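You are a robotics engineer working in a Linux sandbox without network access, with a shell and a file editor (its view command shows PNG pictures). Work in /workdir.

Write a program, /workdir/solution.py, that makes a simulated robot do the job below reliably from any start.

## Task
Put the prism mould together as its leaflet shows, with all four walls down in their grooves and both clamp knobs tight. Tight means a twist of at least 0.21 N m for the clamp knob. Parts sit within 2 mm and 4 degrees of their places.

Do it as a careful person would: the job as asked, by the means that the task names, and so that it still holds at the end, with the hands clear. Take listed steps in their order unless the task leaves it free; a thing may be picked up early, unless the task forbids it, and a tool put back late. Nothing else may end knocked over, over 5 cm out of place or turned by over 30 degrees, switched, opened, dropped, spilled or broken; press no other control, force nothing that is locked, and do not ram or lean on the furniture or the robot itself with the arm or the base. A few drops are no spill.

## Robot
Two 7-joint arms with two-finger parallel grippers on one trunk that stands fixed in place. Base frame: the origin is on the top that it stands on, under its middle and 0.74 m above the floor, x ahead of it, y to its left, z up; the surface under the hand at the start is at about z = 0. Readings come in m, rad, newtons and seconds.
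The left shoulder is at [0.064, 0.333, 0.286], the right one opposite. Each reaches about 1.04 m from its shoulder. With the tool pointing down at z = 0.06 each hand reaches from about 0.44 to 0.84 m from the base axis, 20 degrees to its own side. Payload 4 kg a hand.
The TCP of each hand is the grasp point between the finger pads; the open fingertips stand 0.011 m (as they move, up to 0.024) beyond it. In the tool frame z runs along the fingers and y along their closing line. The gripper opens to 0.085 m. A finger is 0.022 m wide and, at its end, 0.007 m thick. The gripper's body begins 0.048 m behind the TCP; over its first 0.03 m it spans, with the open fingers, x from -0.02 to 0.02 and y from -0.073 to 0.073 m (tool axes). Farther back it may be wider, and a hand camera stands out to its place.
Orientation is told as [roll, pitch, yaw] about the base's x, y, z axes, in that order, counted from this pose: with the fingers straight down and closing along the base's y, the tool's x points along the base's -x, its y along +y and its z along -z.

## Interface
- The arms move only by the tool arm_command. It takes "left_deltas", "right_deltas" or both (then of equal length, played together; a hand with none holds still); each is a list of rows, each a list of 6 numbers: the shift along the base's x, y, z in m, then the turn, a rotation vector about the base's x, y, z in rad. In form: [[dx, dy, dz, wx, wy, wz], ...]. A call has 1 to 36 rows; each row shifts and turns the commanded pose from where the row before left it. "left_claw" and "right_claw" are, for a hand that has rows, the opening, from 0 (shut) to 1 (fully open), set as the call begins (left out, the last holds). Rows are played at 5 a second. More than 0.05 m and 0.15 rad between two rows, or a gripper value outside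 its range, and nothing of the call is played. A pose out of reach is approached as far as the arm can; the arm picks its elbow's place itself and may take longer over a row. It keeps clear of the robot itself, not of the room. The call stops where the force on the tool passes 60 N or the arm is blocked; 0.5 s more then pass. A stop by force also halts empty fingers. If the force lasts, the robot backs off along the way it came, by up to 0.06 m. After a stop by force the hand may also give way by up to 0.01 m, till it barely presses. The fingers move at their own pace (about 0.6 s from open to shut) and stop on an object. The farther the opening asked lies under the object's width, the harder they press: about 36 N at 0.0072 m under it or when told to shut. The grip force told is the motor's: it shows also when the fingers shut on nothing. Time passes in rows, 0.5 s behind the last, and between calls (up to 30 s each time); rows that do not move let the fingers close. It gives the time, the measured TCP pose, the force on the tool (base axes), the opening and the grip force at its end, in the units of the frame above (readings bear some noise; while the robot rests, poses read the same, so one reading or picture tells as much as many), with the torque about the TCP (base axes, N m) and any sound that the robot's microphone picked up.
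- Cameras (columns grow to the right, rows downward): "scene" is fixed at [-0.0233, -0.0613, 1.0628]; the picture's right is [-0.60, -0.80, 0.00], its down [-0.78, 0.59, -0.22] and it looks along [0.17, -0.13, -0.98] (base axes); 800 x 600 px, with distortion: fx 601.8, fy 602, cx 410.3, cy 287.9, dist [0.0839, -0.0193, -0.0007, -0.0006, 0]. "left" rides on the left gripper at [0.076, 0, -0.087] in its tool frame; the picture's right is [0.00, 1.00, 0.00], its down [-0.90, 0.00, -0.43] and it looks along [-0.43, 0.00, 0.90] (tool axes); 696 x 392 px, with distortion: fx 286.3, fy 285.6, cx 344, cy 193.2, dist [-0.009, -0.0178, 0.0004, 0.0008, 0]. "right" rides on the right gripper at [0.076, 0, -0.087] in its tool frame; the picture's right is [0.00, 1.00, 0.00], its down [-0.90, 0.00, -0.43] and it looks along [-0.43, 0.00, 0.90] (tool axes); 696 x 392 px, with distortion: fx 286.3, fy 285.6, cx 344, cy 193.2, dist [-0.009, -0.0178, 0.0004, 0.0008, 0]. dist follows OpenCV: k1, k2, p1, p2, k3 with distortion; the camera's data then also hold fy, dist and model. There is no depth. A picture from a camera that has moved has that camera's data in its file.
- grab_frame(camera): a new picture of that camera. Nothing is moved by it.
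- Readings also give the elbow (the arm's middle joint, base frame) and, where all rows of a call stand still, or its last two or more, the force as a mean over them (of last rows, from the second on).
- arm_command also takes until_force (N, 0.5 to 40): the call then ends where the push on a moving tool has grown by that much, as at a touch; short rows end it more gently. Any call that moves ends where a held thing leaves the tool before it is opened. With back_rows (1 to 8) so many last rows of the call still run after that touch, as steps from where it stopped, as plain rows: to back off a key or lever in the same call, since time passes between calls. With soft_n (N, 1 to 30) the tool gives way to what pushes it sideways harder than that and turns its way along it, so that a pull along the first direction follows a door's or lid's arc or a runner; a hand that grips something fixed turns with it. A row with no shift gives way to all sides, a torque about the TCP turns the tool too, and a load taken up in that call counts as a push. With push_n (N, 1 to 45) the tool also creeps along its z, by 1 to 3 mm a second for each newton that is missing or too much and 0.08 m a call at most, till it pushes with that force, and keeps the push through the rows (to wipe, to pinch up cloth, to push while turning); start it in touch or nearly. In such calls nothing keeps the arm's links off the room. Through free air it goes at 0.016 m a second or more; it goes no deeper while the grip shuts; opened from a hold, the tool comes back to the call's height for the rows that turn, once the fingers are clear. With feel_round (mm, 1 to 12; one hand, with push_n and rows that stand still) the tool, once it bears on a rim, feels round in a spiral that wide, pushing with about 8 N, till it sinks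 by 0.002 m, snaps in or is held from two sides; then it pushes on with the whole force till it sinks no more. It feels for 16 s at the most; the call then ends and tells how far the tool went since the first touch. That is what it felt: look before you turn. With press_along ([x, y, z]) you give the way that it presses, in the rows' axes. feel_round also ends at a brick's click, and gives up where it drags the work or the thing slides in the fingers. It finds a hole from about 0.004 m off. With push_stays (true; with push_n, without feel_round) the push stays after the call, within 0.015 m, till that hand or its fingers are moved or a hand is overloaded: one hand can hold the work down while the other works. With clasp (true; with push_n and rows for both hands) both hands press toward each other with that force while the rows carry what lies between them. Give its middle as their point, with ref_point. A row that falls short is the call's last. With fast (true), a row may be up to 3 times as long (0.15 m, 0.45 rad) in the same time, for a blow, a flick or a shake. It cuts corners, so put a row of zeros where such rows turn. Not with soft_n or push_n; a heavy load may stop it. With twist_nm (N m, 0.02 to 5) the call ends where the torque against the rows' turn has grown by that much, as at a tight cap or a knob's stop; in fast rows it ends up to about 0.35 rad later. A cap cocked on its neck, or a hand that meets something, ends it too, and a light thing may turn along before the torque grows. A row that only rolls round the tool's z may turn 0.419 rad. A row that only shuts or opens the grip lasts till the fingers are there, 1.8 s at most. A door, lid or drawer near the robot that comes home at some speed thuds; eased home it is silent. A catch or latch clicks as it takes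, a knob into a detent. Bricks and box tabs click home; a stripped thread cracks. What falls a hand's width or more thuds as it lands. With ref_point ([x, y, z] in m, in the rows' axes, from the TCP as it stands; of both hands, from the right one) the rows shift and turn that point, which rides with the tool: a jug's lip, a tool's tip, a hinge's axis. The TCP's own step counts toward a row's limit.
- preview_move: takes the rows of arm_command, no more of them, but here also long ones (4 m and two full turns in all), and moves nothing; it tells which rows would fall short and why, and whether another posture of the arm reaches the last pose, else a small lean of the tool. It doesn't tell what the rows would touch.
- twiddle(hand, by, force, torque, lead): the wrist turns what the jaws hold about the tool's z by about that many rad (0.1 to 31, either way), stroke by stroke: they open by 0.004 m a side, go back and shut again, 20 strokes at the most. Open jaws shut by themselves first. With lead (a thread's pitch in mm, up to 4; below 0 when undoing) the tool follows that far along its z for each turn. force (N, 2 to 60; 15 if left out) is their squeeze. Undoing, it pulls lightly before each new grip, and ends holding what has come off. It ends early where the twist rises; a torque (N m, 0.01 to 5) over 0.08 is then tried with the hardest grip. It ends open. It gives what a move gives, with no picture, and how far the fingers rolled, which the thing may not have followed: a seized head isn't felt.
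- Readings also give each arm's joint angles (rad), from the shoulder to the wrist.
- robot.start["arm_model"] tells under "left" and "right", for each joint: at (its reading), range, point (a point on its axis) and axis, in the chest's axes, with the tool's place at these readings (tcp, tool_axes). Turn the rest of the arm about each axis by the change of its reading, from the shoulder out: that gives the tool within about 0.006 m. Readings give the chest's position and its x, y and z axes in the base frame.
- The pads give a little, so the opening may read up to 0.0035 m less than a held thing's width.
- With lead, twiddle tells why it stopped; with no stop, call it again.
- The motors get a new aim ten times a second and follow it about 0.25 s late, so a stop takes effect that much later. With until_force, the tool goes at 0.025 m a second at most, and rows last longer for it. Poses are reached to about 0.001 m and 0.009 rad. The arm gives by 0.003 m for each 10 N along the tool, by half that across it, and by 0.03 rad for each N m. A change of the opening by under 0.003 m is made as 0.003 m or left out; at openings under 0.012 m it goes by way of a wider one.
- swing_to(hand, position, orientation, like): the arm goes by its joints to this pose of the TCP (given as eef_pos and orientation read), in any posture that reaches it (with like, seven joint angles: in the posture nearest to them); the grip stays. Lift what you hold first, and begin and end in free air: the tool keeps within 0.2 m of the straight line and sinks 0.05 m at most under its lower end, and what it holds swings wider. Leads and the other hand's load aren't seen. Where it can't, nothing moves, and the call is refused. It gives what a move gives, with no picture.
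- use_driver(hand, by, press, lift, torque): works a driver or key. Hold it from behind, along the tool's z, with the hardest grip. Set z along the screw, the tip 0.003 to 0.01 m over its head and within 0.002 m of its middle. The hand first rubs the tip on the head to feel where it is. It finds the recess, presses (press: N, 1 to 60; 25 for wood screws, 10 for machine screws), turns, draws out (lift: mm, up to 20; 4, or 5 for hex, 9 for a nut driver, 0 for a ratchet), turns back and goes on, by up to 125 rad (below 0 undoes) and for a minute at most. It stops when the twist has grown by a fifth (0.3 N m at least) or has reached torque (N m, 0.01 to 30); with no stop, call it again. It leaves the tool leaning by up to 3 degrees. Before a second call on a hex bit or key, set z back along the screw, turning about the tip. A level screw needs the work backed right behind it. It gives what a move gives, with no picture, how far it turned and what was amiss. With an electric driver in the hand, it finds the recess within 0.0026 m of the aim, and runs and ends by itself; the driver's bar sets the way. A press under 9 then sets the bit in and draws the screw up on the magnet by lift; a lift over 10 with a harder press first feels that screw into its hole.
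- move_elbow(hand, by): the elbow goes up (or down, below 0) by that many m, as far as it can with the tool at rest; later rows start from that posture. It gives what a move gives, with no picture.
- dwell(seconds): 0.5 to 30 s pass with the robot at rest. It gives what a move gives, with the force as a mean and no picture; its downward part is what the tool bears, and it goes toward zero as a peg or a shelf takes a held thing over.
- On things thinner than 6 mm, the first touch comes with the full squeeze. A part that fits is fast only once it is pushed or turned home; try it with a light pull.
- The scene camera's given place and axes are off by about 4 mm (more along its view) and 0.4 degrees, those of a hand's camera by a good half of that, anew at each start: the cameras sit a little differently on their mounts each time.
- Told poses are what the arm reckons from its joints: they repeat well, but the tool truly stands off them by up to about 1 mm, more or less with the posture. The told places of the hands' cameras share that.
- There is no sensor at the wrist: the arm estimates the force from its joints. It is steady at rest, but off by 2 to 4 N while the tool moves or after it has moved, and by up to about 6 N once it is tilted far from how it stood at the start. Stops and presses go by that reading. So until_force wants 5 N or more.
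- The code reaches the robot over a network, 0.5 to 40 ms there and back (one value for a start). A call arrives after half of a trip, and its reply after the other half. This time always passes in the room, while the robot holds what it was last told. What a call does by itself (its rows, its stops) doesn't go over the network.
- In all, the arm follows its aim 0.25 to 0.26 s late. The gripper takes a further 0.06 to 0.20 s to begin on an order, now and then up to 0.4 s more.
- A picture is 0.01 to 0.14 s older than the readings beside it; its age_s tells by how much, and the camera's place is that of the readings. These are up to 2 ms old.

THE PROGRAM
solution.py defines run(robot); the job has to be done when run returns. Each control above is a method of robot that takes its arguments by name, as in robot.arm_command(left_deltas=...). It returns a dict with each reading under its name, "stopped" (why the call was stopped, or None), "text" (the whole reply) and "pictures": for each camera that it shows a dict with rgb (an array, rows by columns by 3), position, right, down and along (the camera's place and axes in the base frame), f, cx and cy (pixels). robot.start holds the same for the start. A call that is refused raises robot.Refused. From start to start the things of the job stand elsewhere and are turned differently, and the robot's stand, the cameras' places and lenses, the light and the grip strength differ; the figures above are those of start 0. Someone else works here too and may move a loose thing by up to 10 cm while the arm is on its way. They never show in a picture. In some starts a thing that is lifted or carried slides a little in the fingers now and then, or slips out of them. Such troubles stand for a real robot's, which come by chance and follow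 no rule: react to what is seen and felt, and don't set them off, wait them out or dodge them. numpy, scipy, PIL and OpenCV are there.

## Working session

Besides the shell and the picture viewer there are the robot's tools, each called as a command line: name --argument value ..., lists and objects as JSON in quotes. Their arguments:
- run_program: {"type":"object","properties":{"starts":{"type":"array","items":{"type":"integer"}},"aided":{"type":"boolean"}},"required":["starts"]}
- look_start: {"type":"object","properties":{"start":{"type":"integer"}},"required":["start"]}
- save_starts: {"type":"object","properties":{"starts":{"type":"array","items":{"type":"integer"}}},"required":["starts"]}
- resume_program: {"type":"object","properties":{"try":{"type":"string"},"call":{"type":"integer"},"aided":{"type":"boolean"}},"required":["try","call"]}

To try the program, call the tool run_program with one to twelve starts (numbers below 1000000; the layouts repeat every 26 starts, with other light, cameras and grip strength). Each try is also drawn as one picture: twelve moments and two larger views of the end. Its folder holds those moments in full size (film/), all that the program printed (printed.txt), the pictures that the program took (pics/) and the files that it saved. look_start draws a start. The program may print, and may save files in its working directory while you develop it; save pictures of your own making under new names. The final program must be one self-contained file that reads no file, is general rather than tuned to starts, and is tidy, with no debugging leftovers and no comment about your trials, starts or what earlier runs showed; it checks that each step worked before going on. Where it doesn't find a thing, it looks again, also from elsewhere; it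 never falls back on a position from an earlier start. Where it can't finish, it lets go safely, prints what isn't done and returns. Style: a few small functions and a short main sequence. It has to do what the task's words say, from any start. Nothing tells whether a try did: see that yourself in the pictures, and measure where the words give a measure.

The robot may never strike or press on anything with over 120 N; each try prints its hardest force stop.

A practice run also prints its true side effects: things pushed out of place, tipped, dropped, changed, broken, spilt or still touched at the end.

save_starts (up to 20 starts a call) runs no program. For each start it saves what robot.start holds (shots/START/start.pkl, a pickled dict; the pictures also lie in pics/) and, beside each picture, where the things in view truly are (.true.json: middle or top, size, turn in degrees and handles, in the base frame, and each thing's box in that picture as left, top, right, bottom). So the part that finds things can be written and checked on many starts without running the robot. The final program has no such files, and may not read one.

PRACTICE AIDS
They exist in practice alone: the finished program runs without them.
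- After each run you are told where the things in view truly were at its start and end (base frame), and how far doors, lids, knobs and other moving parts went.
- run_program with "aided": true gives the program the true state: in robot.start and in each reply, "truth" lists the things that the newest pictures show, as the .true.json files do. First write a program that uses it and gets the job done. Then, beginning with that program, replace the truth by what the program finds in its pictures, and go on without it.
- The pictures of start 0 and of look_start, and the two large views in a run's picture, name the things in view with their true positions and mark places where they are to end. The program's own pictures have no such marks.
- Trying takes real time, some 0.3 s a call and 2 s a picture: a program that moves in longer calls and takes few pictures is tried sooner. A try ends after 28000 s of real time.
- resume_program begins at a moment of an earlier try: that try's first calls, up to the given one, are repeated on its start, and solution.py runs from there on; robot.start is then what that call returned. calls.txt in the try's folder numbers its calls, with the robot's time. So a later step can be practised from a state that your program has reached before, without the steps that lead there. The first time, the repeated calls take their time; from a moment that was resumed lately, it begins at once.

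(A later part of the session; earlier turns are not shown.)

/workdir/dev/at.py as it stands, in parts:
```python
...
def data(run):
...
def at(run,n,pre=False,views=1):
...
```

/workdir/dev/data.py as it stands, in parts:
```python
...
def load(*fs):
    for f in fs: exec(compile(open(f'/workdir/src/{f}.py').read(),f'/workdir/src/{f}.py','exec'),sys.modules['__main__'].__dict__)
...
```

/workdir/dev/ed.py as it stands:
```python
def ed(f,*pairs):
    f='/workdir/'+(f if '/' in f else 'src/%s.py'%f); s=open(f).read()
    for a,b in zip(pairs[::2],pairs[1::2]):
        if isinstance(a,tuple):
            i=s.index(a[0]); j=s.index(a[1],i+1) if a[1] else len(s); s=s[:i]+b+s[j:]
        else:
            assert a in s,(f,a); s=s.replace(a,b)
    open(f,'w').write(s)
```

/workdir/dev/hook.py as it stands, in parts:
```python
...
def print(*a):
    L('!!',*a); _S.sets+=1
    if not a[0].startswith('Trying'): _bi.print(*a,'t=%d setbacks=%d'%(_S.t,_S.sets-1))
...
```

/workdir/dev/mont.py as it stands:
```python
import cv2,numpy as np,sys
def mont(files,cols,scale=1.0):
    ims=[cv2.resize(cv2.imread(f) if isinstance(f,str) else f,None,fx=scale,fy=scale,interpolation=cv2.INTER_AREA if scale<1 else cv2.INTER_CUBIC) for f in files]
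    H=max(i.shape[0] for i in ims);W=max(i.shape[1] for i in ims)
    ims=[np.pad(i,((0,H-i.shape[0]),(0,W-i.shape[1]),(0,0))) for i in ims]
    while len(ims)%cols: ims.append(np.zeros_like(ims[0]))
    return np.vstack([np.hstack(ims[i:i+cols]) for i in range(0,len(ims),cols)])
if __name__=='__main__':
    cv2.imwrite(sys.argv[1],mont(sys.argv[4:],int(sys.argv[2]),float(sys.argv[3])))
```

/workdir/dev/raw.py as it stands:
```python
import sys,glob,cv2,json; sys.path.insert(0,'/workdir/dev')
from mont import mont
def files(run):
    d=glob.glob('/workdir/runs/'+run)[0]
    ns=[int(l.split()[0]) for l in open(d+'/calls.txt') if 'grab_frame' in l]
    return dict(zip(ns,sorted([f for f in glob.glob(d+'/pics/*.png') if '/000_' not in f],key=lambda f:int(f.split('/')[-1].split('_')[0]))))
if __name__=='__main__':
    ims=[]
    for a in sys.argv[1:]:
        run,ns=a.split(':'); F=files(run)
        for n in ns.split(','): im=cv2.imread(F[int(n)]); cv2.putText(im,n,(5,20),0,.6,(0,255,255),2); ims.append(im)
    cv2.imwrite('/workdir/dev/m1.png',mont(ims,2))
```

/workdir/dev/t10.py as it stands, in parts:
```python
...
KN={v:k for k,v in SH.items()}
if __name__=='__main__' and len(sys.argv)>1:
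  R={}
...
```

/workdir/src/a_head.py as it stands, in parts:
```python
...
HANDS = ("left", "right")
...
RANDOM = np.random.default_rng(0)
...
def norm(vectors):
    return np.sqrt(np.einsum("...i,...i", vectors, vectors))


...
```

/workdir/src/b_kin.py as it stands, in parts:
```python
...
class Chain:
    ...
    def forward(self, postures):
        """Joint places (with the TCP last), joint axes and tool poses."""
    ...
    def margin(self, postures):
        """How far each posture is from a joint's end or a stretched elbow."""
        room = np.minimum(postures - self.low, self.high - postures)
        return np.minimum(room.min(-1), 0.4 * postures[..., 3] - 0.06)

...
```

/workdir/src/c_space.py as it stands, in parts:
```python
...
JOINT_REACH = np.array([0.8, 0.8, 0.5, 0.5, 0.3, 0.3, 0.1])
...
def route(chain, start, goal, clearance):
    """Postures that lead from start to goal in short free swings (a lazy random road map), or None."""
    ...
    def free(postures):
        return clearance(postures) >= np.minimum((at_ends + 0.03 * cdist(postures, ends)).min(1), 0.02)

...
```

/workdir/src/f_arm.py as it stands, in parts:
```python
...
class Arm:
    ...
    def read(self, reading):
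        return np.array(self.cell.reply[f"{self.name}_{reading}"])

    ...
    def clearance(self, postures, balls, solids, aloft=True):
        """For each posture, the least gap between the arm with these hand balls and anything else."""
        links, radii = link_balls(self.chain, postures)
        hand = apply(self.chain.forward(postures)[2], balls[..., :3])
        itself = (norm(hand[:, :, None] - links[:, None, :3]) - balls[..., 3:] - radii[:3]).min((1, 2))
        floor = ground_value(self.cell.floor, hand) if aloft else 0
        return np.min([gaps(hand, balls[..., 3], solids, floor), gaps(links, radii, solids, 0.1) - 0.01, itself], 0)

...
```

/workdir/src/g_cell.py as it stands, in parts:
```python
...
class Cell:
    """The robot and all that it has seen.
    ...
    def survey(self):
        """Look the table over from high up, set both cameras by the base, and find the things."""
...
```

View /workdir/start0/pics/000_scene.png

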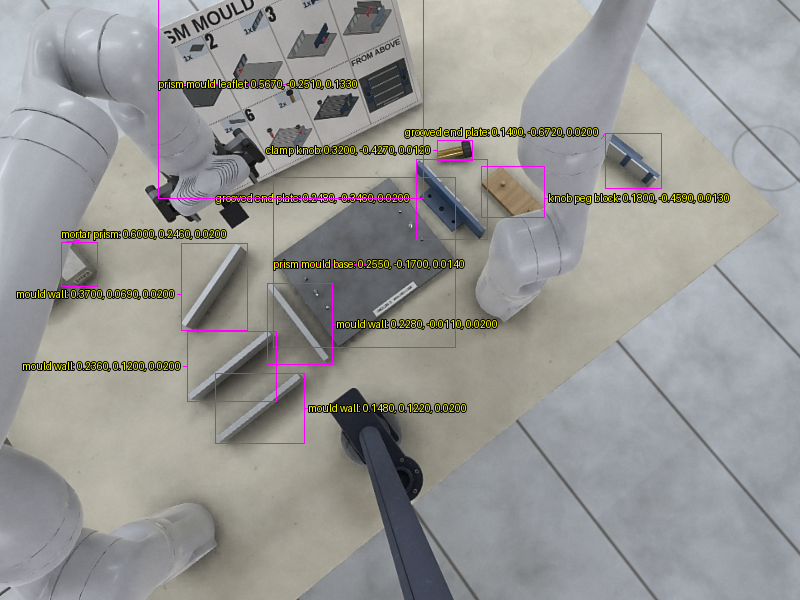

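```bash
cd /workdir/dev && cat > t27.py <<'E'
"route cases"
from vw import *
args=sys.argv[1:]; sys.argv=sys.argv[:1]; exec(open('t10.py').read()); load('h_plan')
np.set_printoptions(precision=2,suppress=True,linewidth=200)
C=pickle.load(open('routes0.pkl','rb'))+pickle.load(open('routes1.pkl','rb'))
cells={}
def case(i):
    s,name,q0,q1,balls,solids,floor=C[i]
    if s not in cells:
        sv=survey(s); r=type('R',(),{})(); r.start=sv['start']; sn=Cell.snap; Cell.snap=lambda *a:None; cells[s]=Cell(r); Cell.snap=sn
    c=cells[s]; c.floor=floor; arm=c.arms[HANDS.index(name)]
    return s,arm,q0,q1,balls,solids
if __name__=='__main__' and args:
    hard=[]; tt=[]
    for i in (range(len(C)) if args[0]=='all' else map(int,args)):
        s,arm,q0,q1,balls,solids=case(i); t0=time.process_time(); cl=lambda p:arm.clearance(p,balls,solids)
        w=route(arm.chain,q0,q1,cl); dt=time.process_time()-t0
        P=None if w is None else np.vstack([np.linspace(a,b,10) for a,b in zip([q0,*w],w)]); T=None if w is None else arm.chain.forward(P)[2]
        tt.append((dt,0 if w is None else len(w),0 if w is None else np.abs(np.diff([q0,*w],axis=0)).max(1).sum()))
        if w is None or dt>1 or args[0]!='all' or T[:,2,2].max()>-.3:
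            print(i,s%26,arm.name,'load' if len(balls)!=84 else '','%.1fs'%dt,q0,q1,arm.chain.forward(np.array([q0,q1]))[2][:,:3,3].ravel(),cl(np.array([q0,q1]))*1000,'NOWAY' if w is None else 'n=%d len=%.1f tilt=%.0f z=%.2f'%(len(w),tt[-1][2],np.degrees(np.arccos(-T[:,2,2].max())),T[:,2,3].max()),flush=True)
    print(np.mean(tt,0))
E
OMP_NUM_THREADS=1 timeout 550 python3 t27.py all
```

```text
Traceback (most recent call last):
  File "/workdir/dev/t27.py", line 16, in <module>
    s,arm,q0,q1,balls,solids=case(i); t0=time.process_time(); cl=lambda p:arm.clearance(p,balls,solids)
                             ~~~~^^^
  File "/workdir/dev/t27.py", line 10, in case
    sv=survey(s); r=type('R',(),{})(); r.start=sv['start']; sn=Cell.snap; Cell.snap=lambda *a:None; cells[s]=Cell(r); Cell.snap=sn
                                                                                                             ~~~~^^^
  File "/workdir/src/g_cell.py", line 36, in __init__
    self.arms = [Arm(self, name) for name in HANDS]
                 ~~~^^^^^^^^^^^^
  File "/workdir/src/f_arm.py", line 20, in __init__
    picture = cell.reply["pictures"][name]
              ~~~~~~~~~~^^^^^^^^^^^^
KeyError: 'pictures'
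```

```bash
cd /workdir/dev && cat t10.py | head -30; cat data.py; cat vw.py | head -20
```

```text
from vw import *
load('g_cell')
def cellof(D):
    S=D['shots'][:-1]; r=C0(); r.start=dict(D['start'],pictures={s['hand']:s['pic'] for s in S})
    sn=Cell.snap; Cell.snap=lambda *a:None; c=Cell(r); Cell.snap=sn
    for s in S: c.reply=s['reply']; a=c.arms[HANDS.index(s['hand'])]; a.camera=inverse(a.tool)@camera_pose(s['pic']); c.snap(a,dict(pictures={s['hand']:s['pic']}))
    return c
def calib(c):
    for b in c.of(BASE): b.pose=fit(BASE,b.pose,c.views,LEVEL,c.screens(b),lenses=[a.lens for a in c.arms])
KN={v:k for k,v in SH.items()}
if __name__=='__main__' and len(sys.argv)>1:
  R={}
  for s in STARTS[int(sys.argv[1])::2]:
    t=time.time(); c=cellof(survey(s)); c.detect(SHAPES[:2]); calib(c); c.detect(SHAPES[2:]); msg=[]; left=list(TRUTH[s%26]); es=[]
    for th in c.things:
        k=KN[th.shape]; e=[(norm((th.middle-(T2[:3,3] if k in('knob','leaflet') else Thing(th.shape,T2).middle))[:2]) if k2==k else 9) for k2,T2 in left]+[9]
        if min(e)<(.04 if k=='leaflet' else .012):
            k2,T2=left.pop(np.argmin(e)); es.append(th.score)
            if k in('base','plate') and norm(difference(T2,th.pose)[3:])>.1: msg.append('TURNED '+k)
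        elif k!='prism': msg.append('false %s %.2f %s %.3f'%(k,th.score,th.middle.round(2),min(e)))
    print(s,round(time.time()-t),'low %.2f'%min(es),msg,[(k,T[:2,3].round(2).tolist(),ground_value(c.seen,T[:3,3]).round(1).item()) for k,T in left],flush=True)
    R[s]=[(KN[t.shape],t.pose) for t in c.things],c.seen,c.bare
  pickle.dump(R,open(f'det{sys.argv[1]}.pkl','wb'))
import sys; sys.path.insert(0,'/workdir/dev')
from vz import *
import glob,time
def load(*fs):
    for f in fs: exec(compile(open(f'/workdir/src/{f}.py').read(),f'/workdir/src/{f}.py','exec'),sys.modules['__main__'].__dict__)
def _pose(p,a):
    T=np.eye(4); T[:3,:3]=Rot.from_euler('z',a,degrees=True).as_matrix(); T[:3,3]=p; return T
NAMES={'grooved end plate':'plate','mould wall':'wall','clamp knob':'knob','prism mould base':'base','prism mould leaflet':'leaflet','knob peg block':'block','mortar prism':'prism'}
def conv(t):
    k=NAMES[t['name']]; c=np.array(t['centre'])
    if k=='knob': return k,_pose(c,0)
    T=_pose([c[0],c[1],max(t['foot_top_z'][0],0)],t['yaw'])
    if k=='plate': T=T@_pose([.0055,0,0],-90)
    if k in('block','prism') and t['size'][0]<t['size'][1]: T=T@_pose([0,0,0],90)
    return k,T
def survey(s): return pickle.load(open(glob.glob('/workdir/runs/01[456]_start%s/shots.pkl'%s)[0],'rb'))
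STARTS=sorted([int(f.split('start')[1].split('/')[0]) for f in glob.glob('/workdir/runs/01[456]_start*/shots.pkl')],key=lambda s:s%26)
def truth(s):
    L=[t for f in glob.glob(f'/workdir/shots/{s%26}/pics/*.true.json') for t in json.load(open(f))['things']]
    for s2 in STARTS:
        if s2%26==s%26: L=[t for sh in survey(s2)['shots'] for t in sh['truth']]+L
    R=[]
    for t in L:
        if t['name'] in NAMES:
            k,T=conv(t)
            if not any(k==k2 and np.linalg.norm((T-T2)[:3,3])<.01 for k2,T2 in R): R.append((k,T))
    return R
if __name__=='__main__':
    pickle.dump({s:truth(s) for s in range(26)},open('/workdir/dev/truth.pkl','wb'))
TRUTH=pickle.load(open('/workdir/dev/truth.pkl','rb'))
from data import *
import __main__ as M
load('a_head','b_kin','c_space','d_shapes','e_vision','f_arm')
SH=dict(base=M.BASE,plate=M.PLATE,wall=M.WALL,knob=M.KNOB,block=M.BLOCK,prism=M.PRISM,leaflet=M.LEAFLET)
class C0: pass
def views(D):
    c=C0(); c.reply=dict(D['start'],pictures={s['hand']:s['pic'] for s in D['shots']}); c.arms=[M.Arm(c,h) for h in M.HANDS]; V=[]; Z=M.Z
    for s in D['shots']:
        if s['hand']=='scene': continue
        c.reply=s['reply']; a=c.arms[M.HANDS.index(s['hand'])]
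        b=M.hand_balls(a.read('width')); b[:,:3]=M.apply(M.inverse(M.camera_pose(s['pic']))@a.tool,b[:,:3])
        v=M.View(s['pic'],a.lens,b,M.MAST+[r for a in c.arms for r in (M.rod(a.foot,a.foot+.2*Z,.047),M.rod(a.foot+.26*Z,a.foot+.286*Z,.072))]+a.solids(a.posture)[:2]+a.other.solids(a.other.posture))
        v.rgb=cv2.remap(s['pic']['rgb'],*a.lens.maps,cv2.INTER_CUBIC); V.append(v)
    return V
def draw(v,items,k=1,edges=False):
    im=np.clip((v.light[...,::-1]**(1/2.2))*150,0,255).astype(np.uint8); im[~v.free]=im[~v.free]*.7+[60,0,0]
    if edges: im[v.edge_gaps.min(-1)==0]=(0,255,255)
    im=cv2.resize(im,None,fx=k,fy=k,interpolation=cv2.INTER_CUBIC)
    for sh,T,*col in items:
        L=M.inverse(v.pose)@T; P,_,ok=sh.outline(M.inverse(L)[:3,3]); u=((v.lens.pixels(M.apply(L,P[ok]))+.5)*k).astype(int); u=u[(u>=0).all(1)&(u<im.shape[1::-1]).all(1)]
```

```bash
cd /workdir/dev && sed -i "s/r.start=sv\['start'\];/r.start=dict(sv['start'],pictures={x['hand']:x['pic'] for x in sv['shots']});/" t27.py && OMP_NUM_THREADS=1 timeout 550 python3 t27.py all
```

```text
138 12 left  9.9s [-1.3   0.05  0.    1.55  0.    1.4   0.  ] [ 2.32  1.3   1.28  1.19 -0.47  1.62 -1.85] [ 0.16  0.69  0.39  0.08 -0.14  0.11] [42.22 23.85] NOWAY
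139 12 left load 1.1s [ 2.32  1.31  1.28  1.15 -0.47  1.65 -1.88] [ 0.67  1.08 -0.66  1.29 -0.08  1.65 -0.79] [ 0.06 -0.14  0.11  0.15 -0.05  0.15] [26.22 18.4 ] NOWAY
188 18 left  0.3s [-1.3   0.05  0.    1.55  0.    1.4   0.  ] [ 0.55  0.92 -0.8   1.31 -2.47 -0.97 -0.02] [ 0.16  0.69  0.39  0.4  -0.19  0.13] [42.21 34.1 ] n=4 len=2.5 tilt=80 z=0.57
189 18 left load 0.5s [ 0.55  0.92 -0.8   1.31 -2.47 -0.97 -0.02] [ 0.68  1.15 -1.42  1.24  1.19  1.38  2.82] [ 0.4  -0.19  0.13  0.26 -0.26  0.17] [29.   29.42] n=4 len=4.1 tilt=86 z=0.53
190 18 right  6.4s [1.3  0.05 0.   1.55 0.   1.4  0.  ] [ 2.57  0.46 -0.14  2.45  0.81  0.91 -0.21] [ 0.16  0.04  0.39  0.01 -0.12  0.12] [42.21 40.86] n=4 len=2.1 tilt=45 z=0.53
222 22 left  8.9s [-1.3   0.05  0.    1.55  0.    1.4   0.  ] [ 1.74  0.66 -0.03  1.53  0.28  0.96  1.45] [ 0.16  0.69  0.39  0.03 -0.19  0.13] [42.22 14.51] NOWAY
223 22 left load 1.7s [ 1.74  0.66 -0.03  1.53  0.28  0.96  1.45] [ 0.69  0.45  0.08  1.86 -0.31  0.74 -1.98] [ 0.03 -0.19  0.13  0.39  0.02  0.15] [14.51 21.85] NOWAY
275 1 right load 7.9s [ 0.71  0.75 -0.94  2.23  0.43  1.17  2.39] [ 2.43  0.7  -0.    1.68 -0.09  1.52 -0.09] [ 0.09 -0.2   0.12 -0.17 -0.17  0.16] [22.13 34.  ] NOWAY
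276 1 right  6.4s [1.3  0.05 0.   1.55 0.   1.4  0.  ] [ 2.53  0.14 -0.01  2.28  0.    0.71 -0.78] [ 0.16  0.04  0.39 -0.16 -0.18  0.15] [42.2 42.2] NOWAY
277 1 right load 6.4s [ 2.53  0.14 -0.01  2.28  0.    0.71 -0.78] [ 1.07  0.88  0.    0.91 -0.    1.35 -0.28] [-0.16 -0.18  0.15  0.36  0.22  0.18] [29.   42.27] NOWAY
281 1 right load 7.2s [ 1.45  0.94 -0.77  1.25  0.63  1.2   1.45] [ 2.53  0.85  0.81  1.39 -0.62  1.18 -2.03] [-0.08  0.23  0.12 -0.22  0.15  0.12] [29.33 25.11] NOWAY
282 1 right  7.8s [1.3  0.05 0.   1.55 0.   1.4  0.  ] [ 2.35  1.27  0.63  0.52 -0.18  1.94 -2.39] [ 0.16  0.04  0.39 -0.2   0.16  0.12] [42.2  35.51] NOWAY
328 7 left  0.1s [-1.3   0.05  0.    1.55  0.    1.4   0.  ] [ 0.79  1.22 -1.33  1.07 -1.98 -1.33 -0.08] [ 0.16  0.69  0.39  0.26 -0.31  0.13] [42.22 22.5 ] n=4 len=2.7 tilt=91 z=0.72
329 7 left load 0.0s [ 0.79  1.22 -1.33  1.07 -1.98 -1.33 -0.08] [ 0.56  0.93 -0.73  1.    0.39  1.47 -1.14] [ 0.26 -0.31  0.13  0.4  -0.13  0.18] [22.5  32.41] n=3 len=2.8 tilt=77 z=0.36
383 11 right load 1.1s [ 0.17  0.81 -0.81  2.4  -0.37  0.58  2.39] [ 1.11  0.79  0.01  1.33 -0.52  1.33 -0.91] [ 0.04 -0.09  0.11  0.15  0.18  0.16] [25.96 34.  ] n=3 len=3.3 tilt=49 z=0.22
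391 13 right load 3.5s [ 1.31  0.96 -0.    0.93 -0.16  1.39 -0.8 ] [ 1.06  0.38 -0.07  1.9   0.28  0.95  1.06] [ 0.17  0.26  0.13  0.28 -0.02  0.17] [17.69 42.43] NOWAY
394 13 left  9.3s [-1.3   0.05  0.    1.55  0.    1.4   0.  ] [ 1.61  0.46 -0.18  1.73  0.63  0.78  1.78] [ 0.16  0.69  0.39  0.07 -0.2   0.2 ] [42.42 17.09] NOWAY
395 13 left load 2.3s [ 1.61  0.46 -0.18  1.73  0.63  0.78  1.78] [ 0.6   1.16 -1.38  1.29  0.74  1.73 -1.08] [ 0.07 -0.2   0.2   0.2  -0.09  0.17] [17.09 42.5 ] NOWAY
396 13 right  7.2s [1.3  0.05 0.   1.55 0.   1.4  0.  ] [ 2.48  1.17  0.64  0.98 -0.36  1.99  0.35] [ 0.16  0.04  0.39 -0.19 -0.    0.12] [42.43 36.98] NOWAY
398 13 right  6.0s [1.3  0.05 0.   1.55 0.   1.4  0.  ] [ 2.42  0.49 -0.    1.88  0.01  0.97  0.04] [ 0.16  0.04  0.39 -0.2  -0.1   0.13] [42.43 42.43] NOWAY
399 13 right load 6.3s [ 2.42  0.49 -0.    1.88  0.01  0.97  0.04] [ 1.11  0.11 -0.21  2.29  0.27  0.87  0.86] [-0.2  -0.1   0.13  0.17 -0.13  0.17] [29.   42.43] NOWAY
[0.22 1.58 1.58]
```

```bash
cd /workdir/dev && OMP_NUM_THREADS=1 python3 - <<'E'
from at import *
c=at('020_start2',30,views=0)
for a in c.arms: print(a.name,a.chain.axes.tolist(),a.chain.low,a.chain.high,a.rest,a.chain.forward(a.rest)[2][0,:3,3])
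calls=data('020_start2')[0]
for k,x in enumerate(calls[:70]):
    if x[0]=='swing_to': print(k,x[1]['hand'],np.array(x[2]['left_eef_pos']),np.array(x[2]['right_eef_pos']),np.array(x[2][x[1]['hand']+'_joint angles']))
E
```

```text
left [[0.0, 0.0, -1.0], [0.0, 1.0, 0.0], [0.0, -0.0, 1.0], [0.0, 1.0, 0.0], [0.0, -0.0, 1.0], [0.0, 1.0, 0.0], [0.0, -0.0, 1.0]] [-3.05 -2.2  -3.05  0.03 -3.05 -2.04 -3.05] [3.05 2.2  3.05 2.53 3.05 2.04 3.05] [-1.3   0.05  0.    1.55  0.    1.4   0.  ] [0.16 0.69 0.39]
right [[0.0, 0.0, 1.0], [0.0, 1.0, 0.0], [-0.0, -0.0, -1.0], [0.0, 1.0, -0.0], [-0.0, -0.0, -1.0], [-0.0, 1.0, 0.0], [-0.0, -0.0, -1.0]] [-3.05 -2.2  -3.05  0.03 -3.05 -2.04 -3.05] [3.05 2.2  3.05 2.53 3.05 2.04 3.05] [1.3  0.05 0.   1.55 0.   1.4  0.  ] [0.16 0.04 0.39]
2 left [0.54 0.52 0.4 ] [ 0.42 -0.47  0.31] [-0.42  0.46 -0.12  0.99  0.1   1.63  2.04]
3 left [0.16 0.69 0.39] [ 0.42 -0.47  0.31] [-1.21  0.04  0.1   1.56 -0.01  1.4   1.51]
4 right [0.16 0.69 0.39] [ 0.45 -0.54  0.35] [-0.09  0.41  0.95  1.41 -0.62  1.62 -2.03]
5 right [0.16 0.69 0.39] [ 0.42 -0.6   0.34] [-0.38  0.45  0.93  1.43 -0.77  1.69 -1.84]
8 left [0.16 0.69 0.39] [ 0.42 -0.6   0.34] [-1.21  0.04  0.1   1.56 -0.01  1.4   1.51]
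9 right [0.16 0.69 0.39] [ 0.34 -0.32  0.37] [-0.01  0.01  0.29  1.7  -0.28  1.61 -1.5 ]
10 right [0.16 0.69 0.39] [ 0.21 -0.26  0.38] [ 0.26 -0.44 -0.46  1.97  0.2   1.52 -1.14]
13 left [0.16 0.69 0.39] [ 0.21 -0.26  0.38] [-1.21  0.04  0.1   1.56 -0.01  1.4   1.51]
14 right [0.16 0.69 0.39] [-0.01 -0.18  0.36] [ 0.65 -0.45 -1.13  1.82 -0.02  1.7  -1.9 ]
15 right [0.16 0.69 0.39] [-0.14 -0.39  0.34] [ 1.15 -0.43 -1.74  1.68 -0.21  1.88 -2.7 ]
18 left [0.16 0.69 0.39] [-0.14 -0.39  0.34] [-1.21  0.04  0.1   1.56 -0.01  1.4   1.51]
19 right [0.16 0.69 0.39] [ 0.11 -0.2   0.38] [ 0.69 -0.17 -0.8   1.83  0.18  1.81 -2.72]
20 right [0.16 0.69 0.39] [0.14 0.   0.36] [ 0.78  0.41 -1.09  1.44  0.45  1.79 -1.96]
23 right [0.16 0.69 0.39] [0.14 0.01 0.35] [ 1.04  0.23 -0.54  1.5   0.22  1.59 -1.73]
24 right [0.16 0.69 0.39] [0.16 0.04 0.39] [ 1.25  0.05 -0.05  1.55  0.    1.4  -1.5 ]
25 left [0.37 0.41 0.35] [0.16 0.04 0.39] [-0.68  0.08 -0.08  1.72 -0.36  1.48  1.98]
28 left [0.12 0.56 0.37] [0.16 0.04 0.39] [-0.92 -0.13  0.62  1.81 -0.18  1.57  2.33]
29 left [-0.08  0.44  0.34] [0.16 0.04 0.39] [-1.03 -0.42  1.33  1.9   0.04  1.65  2.56]
32 left [0.14 0.6  0.42] [0.16 0.04 0.39] [-0.62 -0.08  0.68  1.56 -0.04  1.68  2.04]
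33 left [0.46 0.39 0.41] [0.16 0.04 0.39] [-0.24  0.26  0.02  1.23 -0.13  1.71  1.53]
36 left [0.46 0.19 0.37] [0.16 0.04 0.39] [ 0.05  0.36 -0.03  1.28 -0.35  1.67  1.76]
39 left [0.42 0.08 0.21] [0.16 0.04 0.39] [ 0.26  0.65 -0.55  1.4   0.23  1.42  1.93]
40 left [ 0.31 -0.12  0.12] [0.16 0.04 0.39] [ 0.48  0.92 -1.04  1.52  0.79  1.16  2.11]
51 left [0.55 0.06 0.26] [0.16 0.04 0.39] [ 0.25  0.58 -0.45  1.28  0.29  1.21 -1.51]
52 left [0.49 0.52 0.33] [0.16 0.04 0.39] [-0.55  0.32 -0.27  1.42  0.17  1.31 -1.52]
53 left [0.16 0.69 0.39] [0.16 0.04 0.39] [-1.15  0.04  0.16  1.55 -0.01  1.4  -1.49]
54 right [0.16 0.69 0.39] [ 0.3  -0.12  0.12] [ 0.75  0.32  0.04  2.17 -0.    0.64 -2.08]
63 left [0.16 0.69 0.39] [ 0.3  -0.12  0.13] [-1.15  0.04  0.16  1.55 -0.01  1.4  -1.48]
65 right [0.16 0.69 0.39] [ 0.32 -0.39  0.11] [-0.59  0.46 -0.53  2.14  0.32  0.85  0.6 ]
66 right [0.16 0.69 0.39] [ 0.19 -0.57  0.13] [-1.11  0.34  0.03  2.13 -0.07  0.88 -0.16]
```

```bash
cd /workdir/dev && export OMP_NUM_THREADS=1 && python3 - <<'E'
from ed import ed
ed('f_arm','np.array([-1.3 * np.sign(self.foot[1]), 0.05','np.array([1.3 * np.sign(self.foot[1] * self.chain.axes[0, 2]), 0.05')
ed('c_space',('    for count, spread in ((60','        for _ in range(count):'),'''    for count, spread in ((60, 0.2), (100, 0.35), (200, 0.6), (400, 0.6), (400, 1.0)):
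        share = np.clip(RANDOM.uniform(-0.2, 1.2, (count, 1)) + RANDOM.normal(0, spread / 2, (count, 7)), 0, 1)
        nodes = start + share * (goal - start)
        lean, bend = RANDOM.uniform([-0.6, 1.4], [0.3, 2.3], (count, 2)).T
        drawn_in = np.c_[lean, 0 * lean, bend, 0 * lean, np.pi - lean - bend]
        nodes[:, 1:6] += np.minimum(RANDOM.uniform(0, 2.5 * spread, (count, 1)), 1) * (drawn_in - nodes[:, 1:6])
        nodes += RANDOM.normal([0, -0.5, 0, 0, 0, 0, 0], [1, 1, 1, 1, 1, 1, 2], (count, 7)) * spread * RANDOM.random((count, 1)) ** 2
        hanging = chain.forward(nodes)[2][:, 2, 2] < -0.5 + 0.6 * (spread == 1)
        nodes = np.vstack([ends, nodes[free(nodes) & hanging & (chain.margin(nodes) > 0.05)]])
        cost = cdist(nodes, nodes, "minkowski", p=3) + 0.1
''')
ed('h_plan','''+ 0.15 * np.abs(postures - arm.posture).max(1))''','''+ 3 * (postures[:, 5] < 0) + 0.15 * np.abs(postures - arm.posture).max(1))''')
E
(timeout 560 python3 t16.py 0 > o0.txt 2>&1 & timeout 560 python3 t16.py 1 > o1.txt 2>&1; wait); sort -k2 -n o0.txt o1.txt | cut -c1-220;  timeout 250 python3 t27.py all
```

```text
0 0 15 pR12>12 pL0>0(c1)~2 wL12>12 wL12>12 wR12>12 wL12>12 kR37>s44 kL0>0 kR49>s32 kL0>0
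1 1 92 pL12>12 pL12>12 wL12>12 wL12>12 wL12>12 wR25>25(c1)~2 kR38>s44(c2) kL0>0~2 kR16>s14~2 kR1>s1 NOWAY2~2 kL13>s68 NOWAY1 NOWAY2~2 kR0>0
28 2 20 pR12>12 pL12>12 wL12>12 wR12>12 wL12>12 wL12>12 kR37>s44 kR0>0 kR25>s56 kR0>0
29 3 20 pL12>12 pR12>12 wL12>12 wL12>12 wL12>12 wR12>12 kL23>s44(c2) kL0>0 kL21>s60(c4) kL0>0
30 4 21 pR12>12 pR0>0(c1) wL12>12 wL12>12 wL12>12 wL12>12~2 kR37>s44 kR0>0 kL47>s32~2 kL0>0
31 5 16 pR12>12 pL12>12 wL12>12 wR12>12 wL12>12 wR12>12 kR37>s44 kR0>0 kR37>s44 kR0>0
32 6 13 pR12>12 pL0>0(c1)~2 wR12>12 wL12>12 wL12>12 wL12>12 kR37>s44(c2)~2 kR0>0 kR41>s60(c4) kR0>0
7 7 15 pR12>12 pL12>12 wL12>12 wL12>12 wL12>12 wR12>12 kR49>s32~2 kL0>0 kR20>s68 kR0>0
34 8 17 pR12>12 pL12>12 wL12>12 wL12>12 wR12>12 wR12>12 kR37>s44 kR0>0 kR49>s32 kR0>0
35 9 16 pR12>12 pR12>12 wR12>12 wL12>12 wL12>12 wL12>12~2 kR25>s56 kR0>0 kR26>s56 kR0>0
36 10 19 pR12>12 pL12>12 wL12>12 wR12>12 wR12>12 wR12>12 kR37>s44 kR0>0 kR56>s44~2 kR0>0
37 11 22 pR12>12 pL12>12 wL12>12 wR12>12 wL12>12 wL12>12 kL37>s44~2 kR0>0 kR37>s44 kL0>0
38 12 30 pR12>12 pR12>12 wL12>12 wL12>12 wR12>12~2 wL25>25(c1) kR37>s44 kR0>0 kL44>s56~2 kL0>0
13 13 79 pR12>12 pR12>12 wL12>12~2 wR12>12~2 wL12>12 wR50>s50(c3) NOWAY1 NOWAY2~2 wL12>12 kR40>s60(c4)~2 kR0>0 kR19>s68(c2) kR0>0
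40 14 15 pL12>12 pR12>12 wL12>12 wL12>12 wR12>12 wL25>25(c4) kR26>s56 kR0>0 kL19>s68(c2)~2 kL0>0
41 15 15 pR12>12 pL12>12 wL12>12 wL12>12 wL12>12 wR12>12 kL37>s44~2 kL0>0 kR49>s32(c2) kR0>0
42 16 9 pR12>12 pL12>12 wL12>12 wL12>12 wL12>12 wL25>25(c1) kR37>s44 kL0>0 FAIL knob[]
43 17 17 pL12>12 pR12>12 wR12>12 wL12>12 wR12>12 wL25>25(c1) kR26>s56 kR0>0 kL37>s44(c2)~2 kL0>0
44 18 24 pR12>12 pR12>12 wL12>12 wL12>12 wL12>12 wL29>25(c11) kR25>s56 kR0>0 kR37>s44(c2) kR4>4(c3)
45 19 17 pR12>12 pR12>12 wL12>12 wR12>12 wR12>12 wR12>12 kR37>s44(c2) kR0>0 kL26>s56(c2)~2 kL0>0
46 20 23 pR12>12 pR12>12 wR12>12 wL12>12 wL12>12 wL12>12 kR37>s44 kL0>0 kR37>s44(c2) kR0>0
47 21 18 pR12>12 pR12>s12 pR12>12 wL12>12 wL12>12 wL12>12 wL12>12 kR49>s32 kR0>0 kR37>s44 kR0>0
48 22 25 pR12>12 pL12>12~2 wR12>12 wL12>12 wL12>12 wR27>12(c12) kL37>s44 kL0>0 kL26>s56 kR0>0
49 23 14 pR12>12 pR12>12 wR12>12 wL12>12 wR12>12 wL25>25(c1) kR13>s68 kR0>0 kR41>s60(c4) kR0>0
51 25 19 pR12>12 pR12>12 wL12>12 wL12>12 wR12>12~2 wL12>12 kL26>s56~2 kL0>0 kL9>s1~2 kR25>s56~2 kL0>0
128 12 right  3.1s [-1.3   0.05  0.    1.55  0.    1.4   0.  ] [ 1.42  0.9  -0.8   1.34  0.85  1.28  0.97] [ 0.16 -0.69  0.39 -0.01  0.22  0.13] [42.21 23.92] n=3 len=3.3 tilt=20 z=0.39
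136 12 left  3.1s [-1.3   0.05  0.    1.55  0.    1.4   0.  ] [ 1.6   1.15 -0.67  1.03  0.89  1.89 -2.84] [ 0.16  0.69  0.39  0.05 -0.16  0.11] [42.22 25.92] n=4 len=3.5 tilt=44 z=0.39
186 18 left  1.1s [-1.3   0.05  0.    1.55  0.    1.4   0.  ] [ 1.5   0.96 -0.75  1.32  0.74  1.62  0.69] [ 0.16  0.69  0.39  0.01 -0.12  0.13] [42.21 41.52] n=3 len=3.0 tilt=29 z=0.39
276 1 right  1.1s [-1.3   0.05  0.    1.55  0.    1.4   0.  ] [ 1.46  0.92 -0.76  1.27  0.61  1.19  1.92] [ 0.16 -0.69  0.39 -0.09  0.22  0.12] [42.2 40.1] n=3 len=3.0 tilt=20 z=0.39
277 1 right load 10.8s [ 1.52  1.01 -0.74  1.07  0.62  1.29  1.98] [ 2.68  0.76  0.93  1.67 -0.68  1.05 -0.09] [-0.1   0.26  0.12 -0.2   0.09  0.12] [27.73 26.07] NOWAY
278 1 left  16.3s [-1.3   0.05  0.    1.55  0.    1.4   0.  ] [ 2.97  0.63  1.02  2.03 -0.67  1.11  0.11] [ 0.16  0.69  0.39 -0.18  0.11  0.12] [42.23 27.45] NOWAY
279 1 left load 11.9s [ 2.97  0.63  1.02  2.03 -0.67  1.11  0.11] [-2.22  0.95  0.81  2.36  0.35  0.87 -2.5 ] [-0.18  0.11  0.12 -0.09  0.18  0.15] [27.45 34.  ] NOWAY
280 1 right  1.0s [-1.3   0.05  0.    1.55  0.    1.4   0.  ] [ 1.41  0.85 -0.82  1.34  0.62  1.22  2.15] [ 0.16 -0.69  0.39 -0.08  0.2   0.15] [42.2 42.3] n=4 len=2.9 tilt=15 z=0.39
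392 13 right  16.7s [-1.3   0.05  0.    1.55  0.    1.4   0.  ] [ 2.48  1.17  0.64  0.98 -0.36  1.99 -2.8 ] [ 0.16 -0.69  0.39 -0.19 -0.    0.12] [42.43 39.48] NOWAY
393 13 right load 14.1s [ 2.48  1.17  0.64  0.98 -0.36  1.99 -2.8 ] [-2.68  0.76  0.85  2.03  0.06  1.21 -2.35] [-0.19 -0.    0.12 -0.12 -0.19  0.16] [24.   42.48] NOWAY
[0.19 1.81 1.95]
```

```bash
cd /workdir/dev && export OMP_NUM_THREADS=1 && cat t26.py && python3 t26.py 1 13 && timeout 400 python3 t16.py x 1 13
```

```text
from at import *
ims=[]
R={**pickle.load(open('det0.pkl','rb')),**pickle.load(open('det1.pkl','rb'))}
SH=dict(base=BASE,plate=PLATE,wall=WALL,knob=KNOB,block=BLOCK,prism=PRISM,leaflet=LEAFLET)
for s in map(int,sys.argv[1:]):
    th=[Thing(SH[k],T) for k,T in R[s][0] if k in('knob','leaflet','block')]+[Thing(SH[k],T) for k,T in TRUTH[s%26] if k not in('knob','leaflet','block')]
    G=np.stack(np.meshgrid(np.arange(1,-.25,-.003),np.arange(.68,-.68,-.003),[0],indexing='ij'),-1)[:,:,0]
    im=np.full((*G.shape[:2],3),255,np.uint8); im[ground_value(R[s][2]>.5*R[s][1]+.03,G)]=(215,235,240)
    body=MAST+[rod((.06,y,0),(.06,y,.2),.047) for y in(.33,-.33)]
    for t in th:
        for z in np.arange(.005,.27 if t.shape is LEAFLET else .04,.005): im[gaps((G+z*Z)[...,None,:],0,t.solids)<.0015]=dict(wall=(0,0,200),base=(150,150,150),leaflet=(0,160,0)).get(t.shape.name,(0,0,0) if t.shape is KNOB else (200,120,0))
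    for z,f in((.01,.5),(.1,.75)): m=gaps((G+z*Z)[...,None,:],0,body)<=0; im[m]=im[m]*f
    cv2.putText(im,str(s%26),(5,20),0,.6,0,2); ims.append(im)
cv2.imwrite('m1.png',mont(ims,3))
kR1>s1 NOWAY2~2 [-0.08  0.23  0.01] [ 1.46  1.07 -0.7   1.24  0.68  1.07  1.94] [ 2.57  0.88  0.81  1.79 -0.83  0.83  0.09] [[0.0, 0.0, 0.01], [-0.02, -0.03, 0.09]] [[0.0, 0.0, 0.01], [-0.03, 0.01, 0.09]] [0.0081]
kL13>s68 NOWAY1 NOWAY2~2 [-0.16  0.11  0.01] [ 2.79  0.82  0.86  2.06 -0.86  0.95  0.33] [-2.24  1.19  0.62  2.26  0.16  0.79 -2.57] [[0.0, 0.0, 0.01], [-0.01, 0.03, 0.09]] [[0.0, 0.0, 0.01], [-0.01, 0.03, 0.09]] [0.0033]
1 1 82 pL12>12 pL12>12 wL12>12 wL12>12 wL12>12 wR25>25(c1)~2 kR38>s44(c2) kL0>0~2 kR16>s14~2 kR1>s1 NOWAY2~2 kL13>s68 NOWAY1 NOWAY2~2 kR0>0
wR50>s50(c3) NOWAY1~2 [-0.1  -0.02  0.02] [ 2.44  1.23  0.64  1.2  -0.33  1.72 -2.69] [ 2.45  1.01 -0.    1.63  1.11  1.02 -2.54] [[0.0, 0.0, 0.01], [-0.07, 0.0, 0.08]] [[0.0, 0.0, 0.01], [-0.07, 0.0, 0.08]] [0.0125]
wL12>12 NOWAY2 [-0.14  0.18  0.02] [ 2.47  0.56  0.    2.27 -0.04  0.52 -0.06] [ 1.26  0.83  0.    1.5  -0.11  1.   -0.4 ] [[0.0, 0.0, 0.09]] [[0.0, 0.0, 0.09]] [0.0142]
13 13 79 pR12>12 pR12>12 wL12>12~2 wR12>12~2 wL12>12 wR50>s50(c3) NOWAY1~2 wL12>12 NOWAY2 kR40>s60(c4)~2 kR0>0 kR19>s68(c2) kR0>0
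```

View /workdir/dev/m1.png

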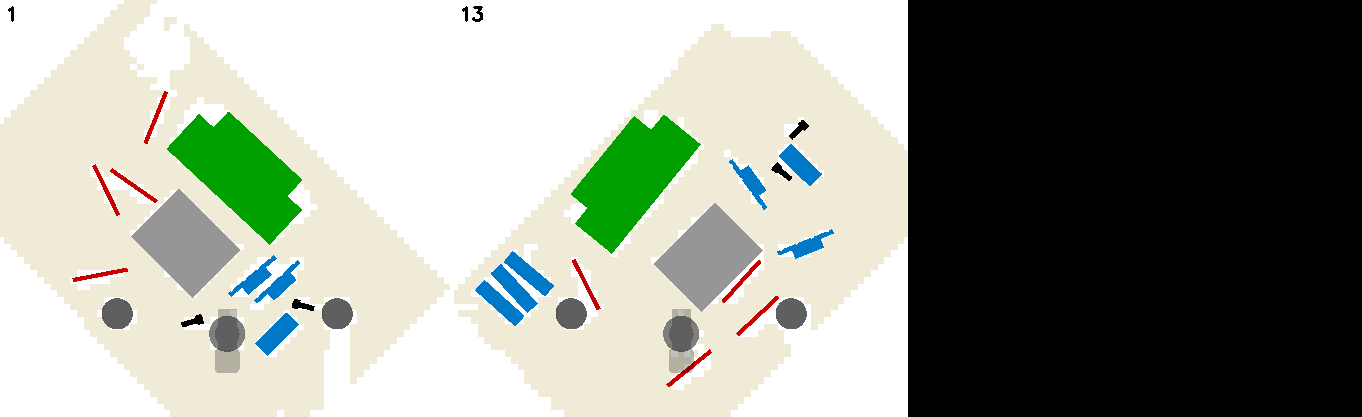

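```bash
cd /workdir/dev && export OMP_NUM_THREADS=1 && python3 - <<'E'
from ed import ed
ed('c_space',('def route(',None),'''def postures_between(chain, start, goal, count, spread):
    """Random postures around the way from start to goal, many of them with the arm drawn in and all with the hand hanging."""
    share = np.clip(RANDOM.uniform(-0.2, 1.2, (count, 1)) + RANDOM.normal(0, spread / 2, (count, 7)), 0, 1)
    postures = start + share * (goal - start)
    lean, bend = RANDOM.uniform([-0.7, 1.4], [0.3, 2.3], (count, 2)).T
    drawn_in = np.c_[lean, 0 * lean, bend, 0 * lean, np.pi - lean - bend]
    postures[:, 1:6] += np.minimum(RANDOM.uniform(0, 2.5 * spread, (count, 1)), 1) * (drawn_in - postures[:, 1:6])
    postures += RANDOM.normal([0, -0.5, 0, 0, 0, 0, 0], [1, 1, 1, 1, 1, 1, 2], (count, 7)) * RANDOM.uniform(0, spread, (count, 1))
    return postures[(chain.forward(postures)[2][:, 2, 2] < max(spread - 1, -0.5)) & (chain.margin(postures) > 0.05)]


def route(chain, start, goal, clearance):
    """Postures that lead from start to goal in short free swings (a lazy random road map), or None."""
    ends = np.array([start, goal])
    at_ends = clearance(ends) - 0.002

    def free(postures):
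        return clearance(postures) >= np.minimum((at_ends + 0.03 * cdist(postures, ends)).min(1), 0.02)

    def steps(a, b, size):
        return np.linspace(a, b, int(np.abs(b - a) @ JOINT_REACH / size) + 2)[1:]

    def search(between, power):
        nodes = np.vstack([ends, between])
        cost = cdist(nodes, nodes, "minkowski", p=3, w=JOINT_REACH ** (power - 1)) ** power + 0.1 ** power
        passable = functools.cache(lambda a, b: free(steps(nodes[a], nodes[b], 0.025)).all())
        for _ in range(60 * power):
            before, way = dijkstra(cost, indices=1, return_predecessors=True)[1], [0]
            while before[way[-1]] >= 0:
                way.append(before[way[-1]])
            barred = [leg for leg in itertools.pairwise(way) if not passable(*leg)]
            if not barred:
                return nodes[way] if len(way) > 1 else []
            for leg in barred:
                cost[leg] = cost[leg[::-1]] = np.inf
        return []

    for count, spread, power in (60, 0.2, 1), (100, 0.35, 2), (250, 0.5, 3), (500, 0.5, 3), (600, 0.7, 3), (800, 1.0, 3):
        between = postures_between(chain, start, goal, count, spread)
        way = search(between[free(between)], power)
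        if len(way):
            shorter = search(way, 1)
            return np.vstack([steps(*leg, 1.6) for leg in itertools.pairwise(shorter if len(shorter) else way)])
    return None
''')
E
timeout 550 python3 t27.py all
```

```text
128 12 right  1.0s [-1.3   0.05  0.    1.55  0.    1.4   0.  ] [ 1.42  0.9  -0.8   1.34  0.85  1.28  0.97] [ 0.16 -0.69  0.39 -0.01  0.22  0.13] [42.21 23.92] n=3 len=3.2 tilt=22 z=0.39
136 12 left  1.1s [-1.3   0.05  0.    1.55  0.    1.4   0.  ] [ 1.6   1.15 -0.67  1.03  0.89  1.89 -2.84] [ 0.16  0.69  0.39  0.05 -0.16  0.11] [42.22 25.92] n=4 len=3.4 tilt=44 z=0.39
277 1 right load 1.4s [ 1.52  1.01 -0.74  1.07  0.62  1.29  1.98] [ 2.68  0.76  0.93  1.67 -0.68  1.05 -0.09] [-0.1   0.26  0.12 -0.2   0.09  0.12] [27.73 26.07] n=7 len=4.6 tilt=21 z=0.38
278 1 left  1.3s [-1.3   0.05  0.    1.55  0.    1.4   0.  ] [ 2.97  0.63  1.02  2.03 -0.67  1.11  0.11] [ 0.16  0.69  0.39 -0.18  0.11  0.12] [42.23 27.45] n=4 len=4.8 tilt=20 z=0.39
279 1 left load 8.7s [ 2.97  0.63  1.02  2.03 -0.67  1.11  0.11] [-2.22  0.95  0.81  2.36  0.35  0.87 -2.5 ] [-0.18  0.11  0.12 -0.09  0.18  0.15] [27.45 34.  ] n=28 len=17.1 tilt=84 z=0.43
389 13 right load 1.1s [ 1.31  0.96 -0.    0.93 -0.16  1.39 -0.8 ] [ 1.08  0.29 -0.1   2.05  0.28  0.91  1.  ] [ 0.17  0.26  0.13  0.24 -0.06  0.17] [17.69 42.43] n=3 len=3.2 tilt=16 z=0.38
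392 13 right  1.5s [-1.3   0.05  0.    1.55  0.    1.4   0.  ] [ 2.48  1.17  0.64  0.98 -0.36  1.99 -2.8 ] [ 0.16 -0.69  0.39 -0.19 -0.    0.12] [42.43 39.48] n=7 len=5.2 tilt=50 z=0.39
393 13 right load 3.5s [ 2.48  1.17  0.64  0.98 -0.36  1.99 -2.8 ] [-2.68  0.76  0.85  2.03  0.06  1.21 -2.35] [-0.19 -0.    0.12 -0.12 -0.19  0.16] [24.   42.48] n=23 len=10.8 tilt=50 z=0.58
[0.09 1.98 2.04]
```

```bash
cd /workdir/dev && export OMP_NUM_THREADS=1 && python3 - <<'E'
from ed import ed
ed('c_space',('    def search(',None),'''    for count, spread, power in (60, 0.2, 1), (100, 0.35, 2), (250, 0.5, 3), (500, 0.5, 3), (600, 0.7, 3), (800, 1.0, 3):
        nodes = postures_between(chain, start, goal, count, spread)
        nodes = np.vstack([ends, nodes[free(nodes)]])
        cost = cdist(nodes, nodes, "minkowski", p=3, w=JOINT_REACH ** (power - 1)) ** power + 0.1 ** power
        way = open_way(cost, functools.cache(lambda a, b: free(steps(nodes[a], nodes[b], 0.025)).all()), 60 * power)
        if way:
            return np.vstack([steps(*leg, 1.6) for leg in itertools.pairwise(nodes[way])])
    return None
''','def route(','''def open_way(cost, passable, tries):
    """The nodes of a cheap way from node 0 to node 1 over passable legs, with its corners cut; empty if none is found."""
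    for _ in range(tries):
        onward, way = dijkstra(cost, indices=1, return_predecessors=True)[1], [0]
        while onward[way[-1]] >= 0:
            way.append(onward[way[-1]])
        barred = [leg for leg in itertools.pairwise(way) if not passable(*leg)]
        for leg in barred:
            cost[leg] = cost[leg[::-1]] = np.inf
        if not barred:
            break
    if barred or way == [0]:
        return []
    short = [0]
    while short[-1] != 1:
        short.append(next(node for node in way[::-1] if passable(short[-1], node)))
    return short


def route(''')
ed('h_plan','''    return (0.08 / (arm.chain.margin(postures) + 0.01) + 0.5 * postures[:, 2] ** 2 + 0.15 * postures[:, 4] ** 2
            + 3 * (postures[:, 5] < 0) + 0.15 * np.abs(postures - arm.posture).max(1))''','''    return (0.08 / (arm.chain.margin(postures) + 0.01) + postures ** 2 @ [0, 0, 0.5, 0, 0.15, 0, 0] + 3 * (postures[:, 5] < 0)
            + 4 * np.maximum(np.abs(postures[:, 0]) - 1.4, 0) + 0.15 * np.abs(postures - arm.posture).max(1))''',
'near a joint\'s end, twisted, or far','near a joint\'s end, twisted, turned backward, or far',
'''unhandy = np.min([np.abs(norm(places - arm.foot) - 0.55) for arm in cell.arms], 0)''','''unhandy = np.min([np.abs(norm(places - arm.foot) - 0.55) for arm in cell.arms], 0) + 2 * np.maximum(0.15 - places[:, 0], 0)''')
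E
(timeout 560 python3 t16.py 0 > o0.txt 2>&1 & timeout 560 python3 t16.py 1 > o1.txt 2>&1; wait); sort -k2 -n o0.txt o1.txt | cut -c1-220 | grep -E 'NOWAY|FAIL|^(1|13|44|48|51) ';  timeout 250 python3 t27.py all
```

```text
1 1 29 pL12>12 pL12>12 wL12>12 wL12>12 wL12>12 wR25>25(c1)~2 kR38>s44(c2) kL0>0 kR16>s14 kR49>s32 NOWAY1 kR0>0~2
13 13 41 pR12>12 pR12>12 wR12>12~2 wL12>12~2 wL12>12 wR50>s50(c3)~3 wL12>12 kR40>s60(c4)~2 kR0>0 kR19>s68(c2) kR0>0
42 16 6 pR12>12 pL12>12 wL12>12 wL12>12 wL12>12 wL25>25(c1) kR25>s56 kL0>0 FAIL knob[]
44 18 18 pR12>12 pR12>12 wL12>12 wL12>12 wL12>12 wL19>12(c12) kR25>s56 kL0>0 kR37>s44(c2) kR4>4(c3)
48 22 16 pR12>12 pL12>12~2 wR12>12 wL12>12 wL12>12 wR27>12(c12) kL37>s44 kL0>0 kL26>s56 kR0>0
51 25 16 pR12>12 pR12>12 wL12>12 wL12>12 wR12>12~2 wL12>12 kL26>s56~2 kL0>0 kR38>s9(c3) kR25>s56 kR0>0
276 1 right  7.2s [-1.3   0.05  0.    1.55  0.    1.4   0.  ] [-0.36 -1.29 -1.84  1.48 -0.38  1.07 -1.44] [ 0.16 -0.69  0.39 -0.04  0.16  0.11] [42.2  36.76] NOWAY
277 1 right load 1.5s [-0.36 -1.29 -1.84  1.48 -0.38  1.07 -1.44] [ 1.39  0.54  0.1   1.84 -0.87  0.81 -1.21] [-0.04  0.16  0.11  0.03  0.18  0.16] [29.33 34.  ] n=6 len=5.1 tilt=49 z=0.39
390 13 right  3.3s [-1.3   0.05  0.    1.55  0.    1.4   0.  ] [-0.28 -1.26 -1.86  1.47 -0.61  1.96 -2.33] [ 0.16 -0.69  0.39 -0.16 -0.11  0.13] [42.43 42.58] n=5 len=4.1 tilt=50 z=0.47
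391 13 right load 2.3s [-0.28 -1.26 -1.86  1.47 -0.61  1.96 -2.33] [-0.61  0.93 -0.69  1.55 -0.44  0.88  1.9 ] [-0.16 -0.11  0.13  0.6  -0.21  0.16] [34.   42.47] n=5 len=6.8 tilt=50 z=0.40
[0.06 1.83 1.91]
```

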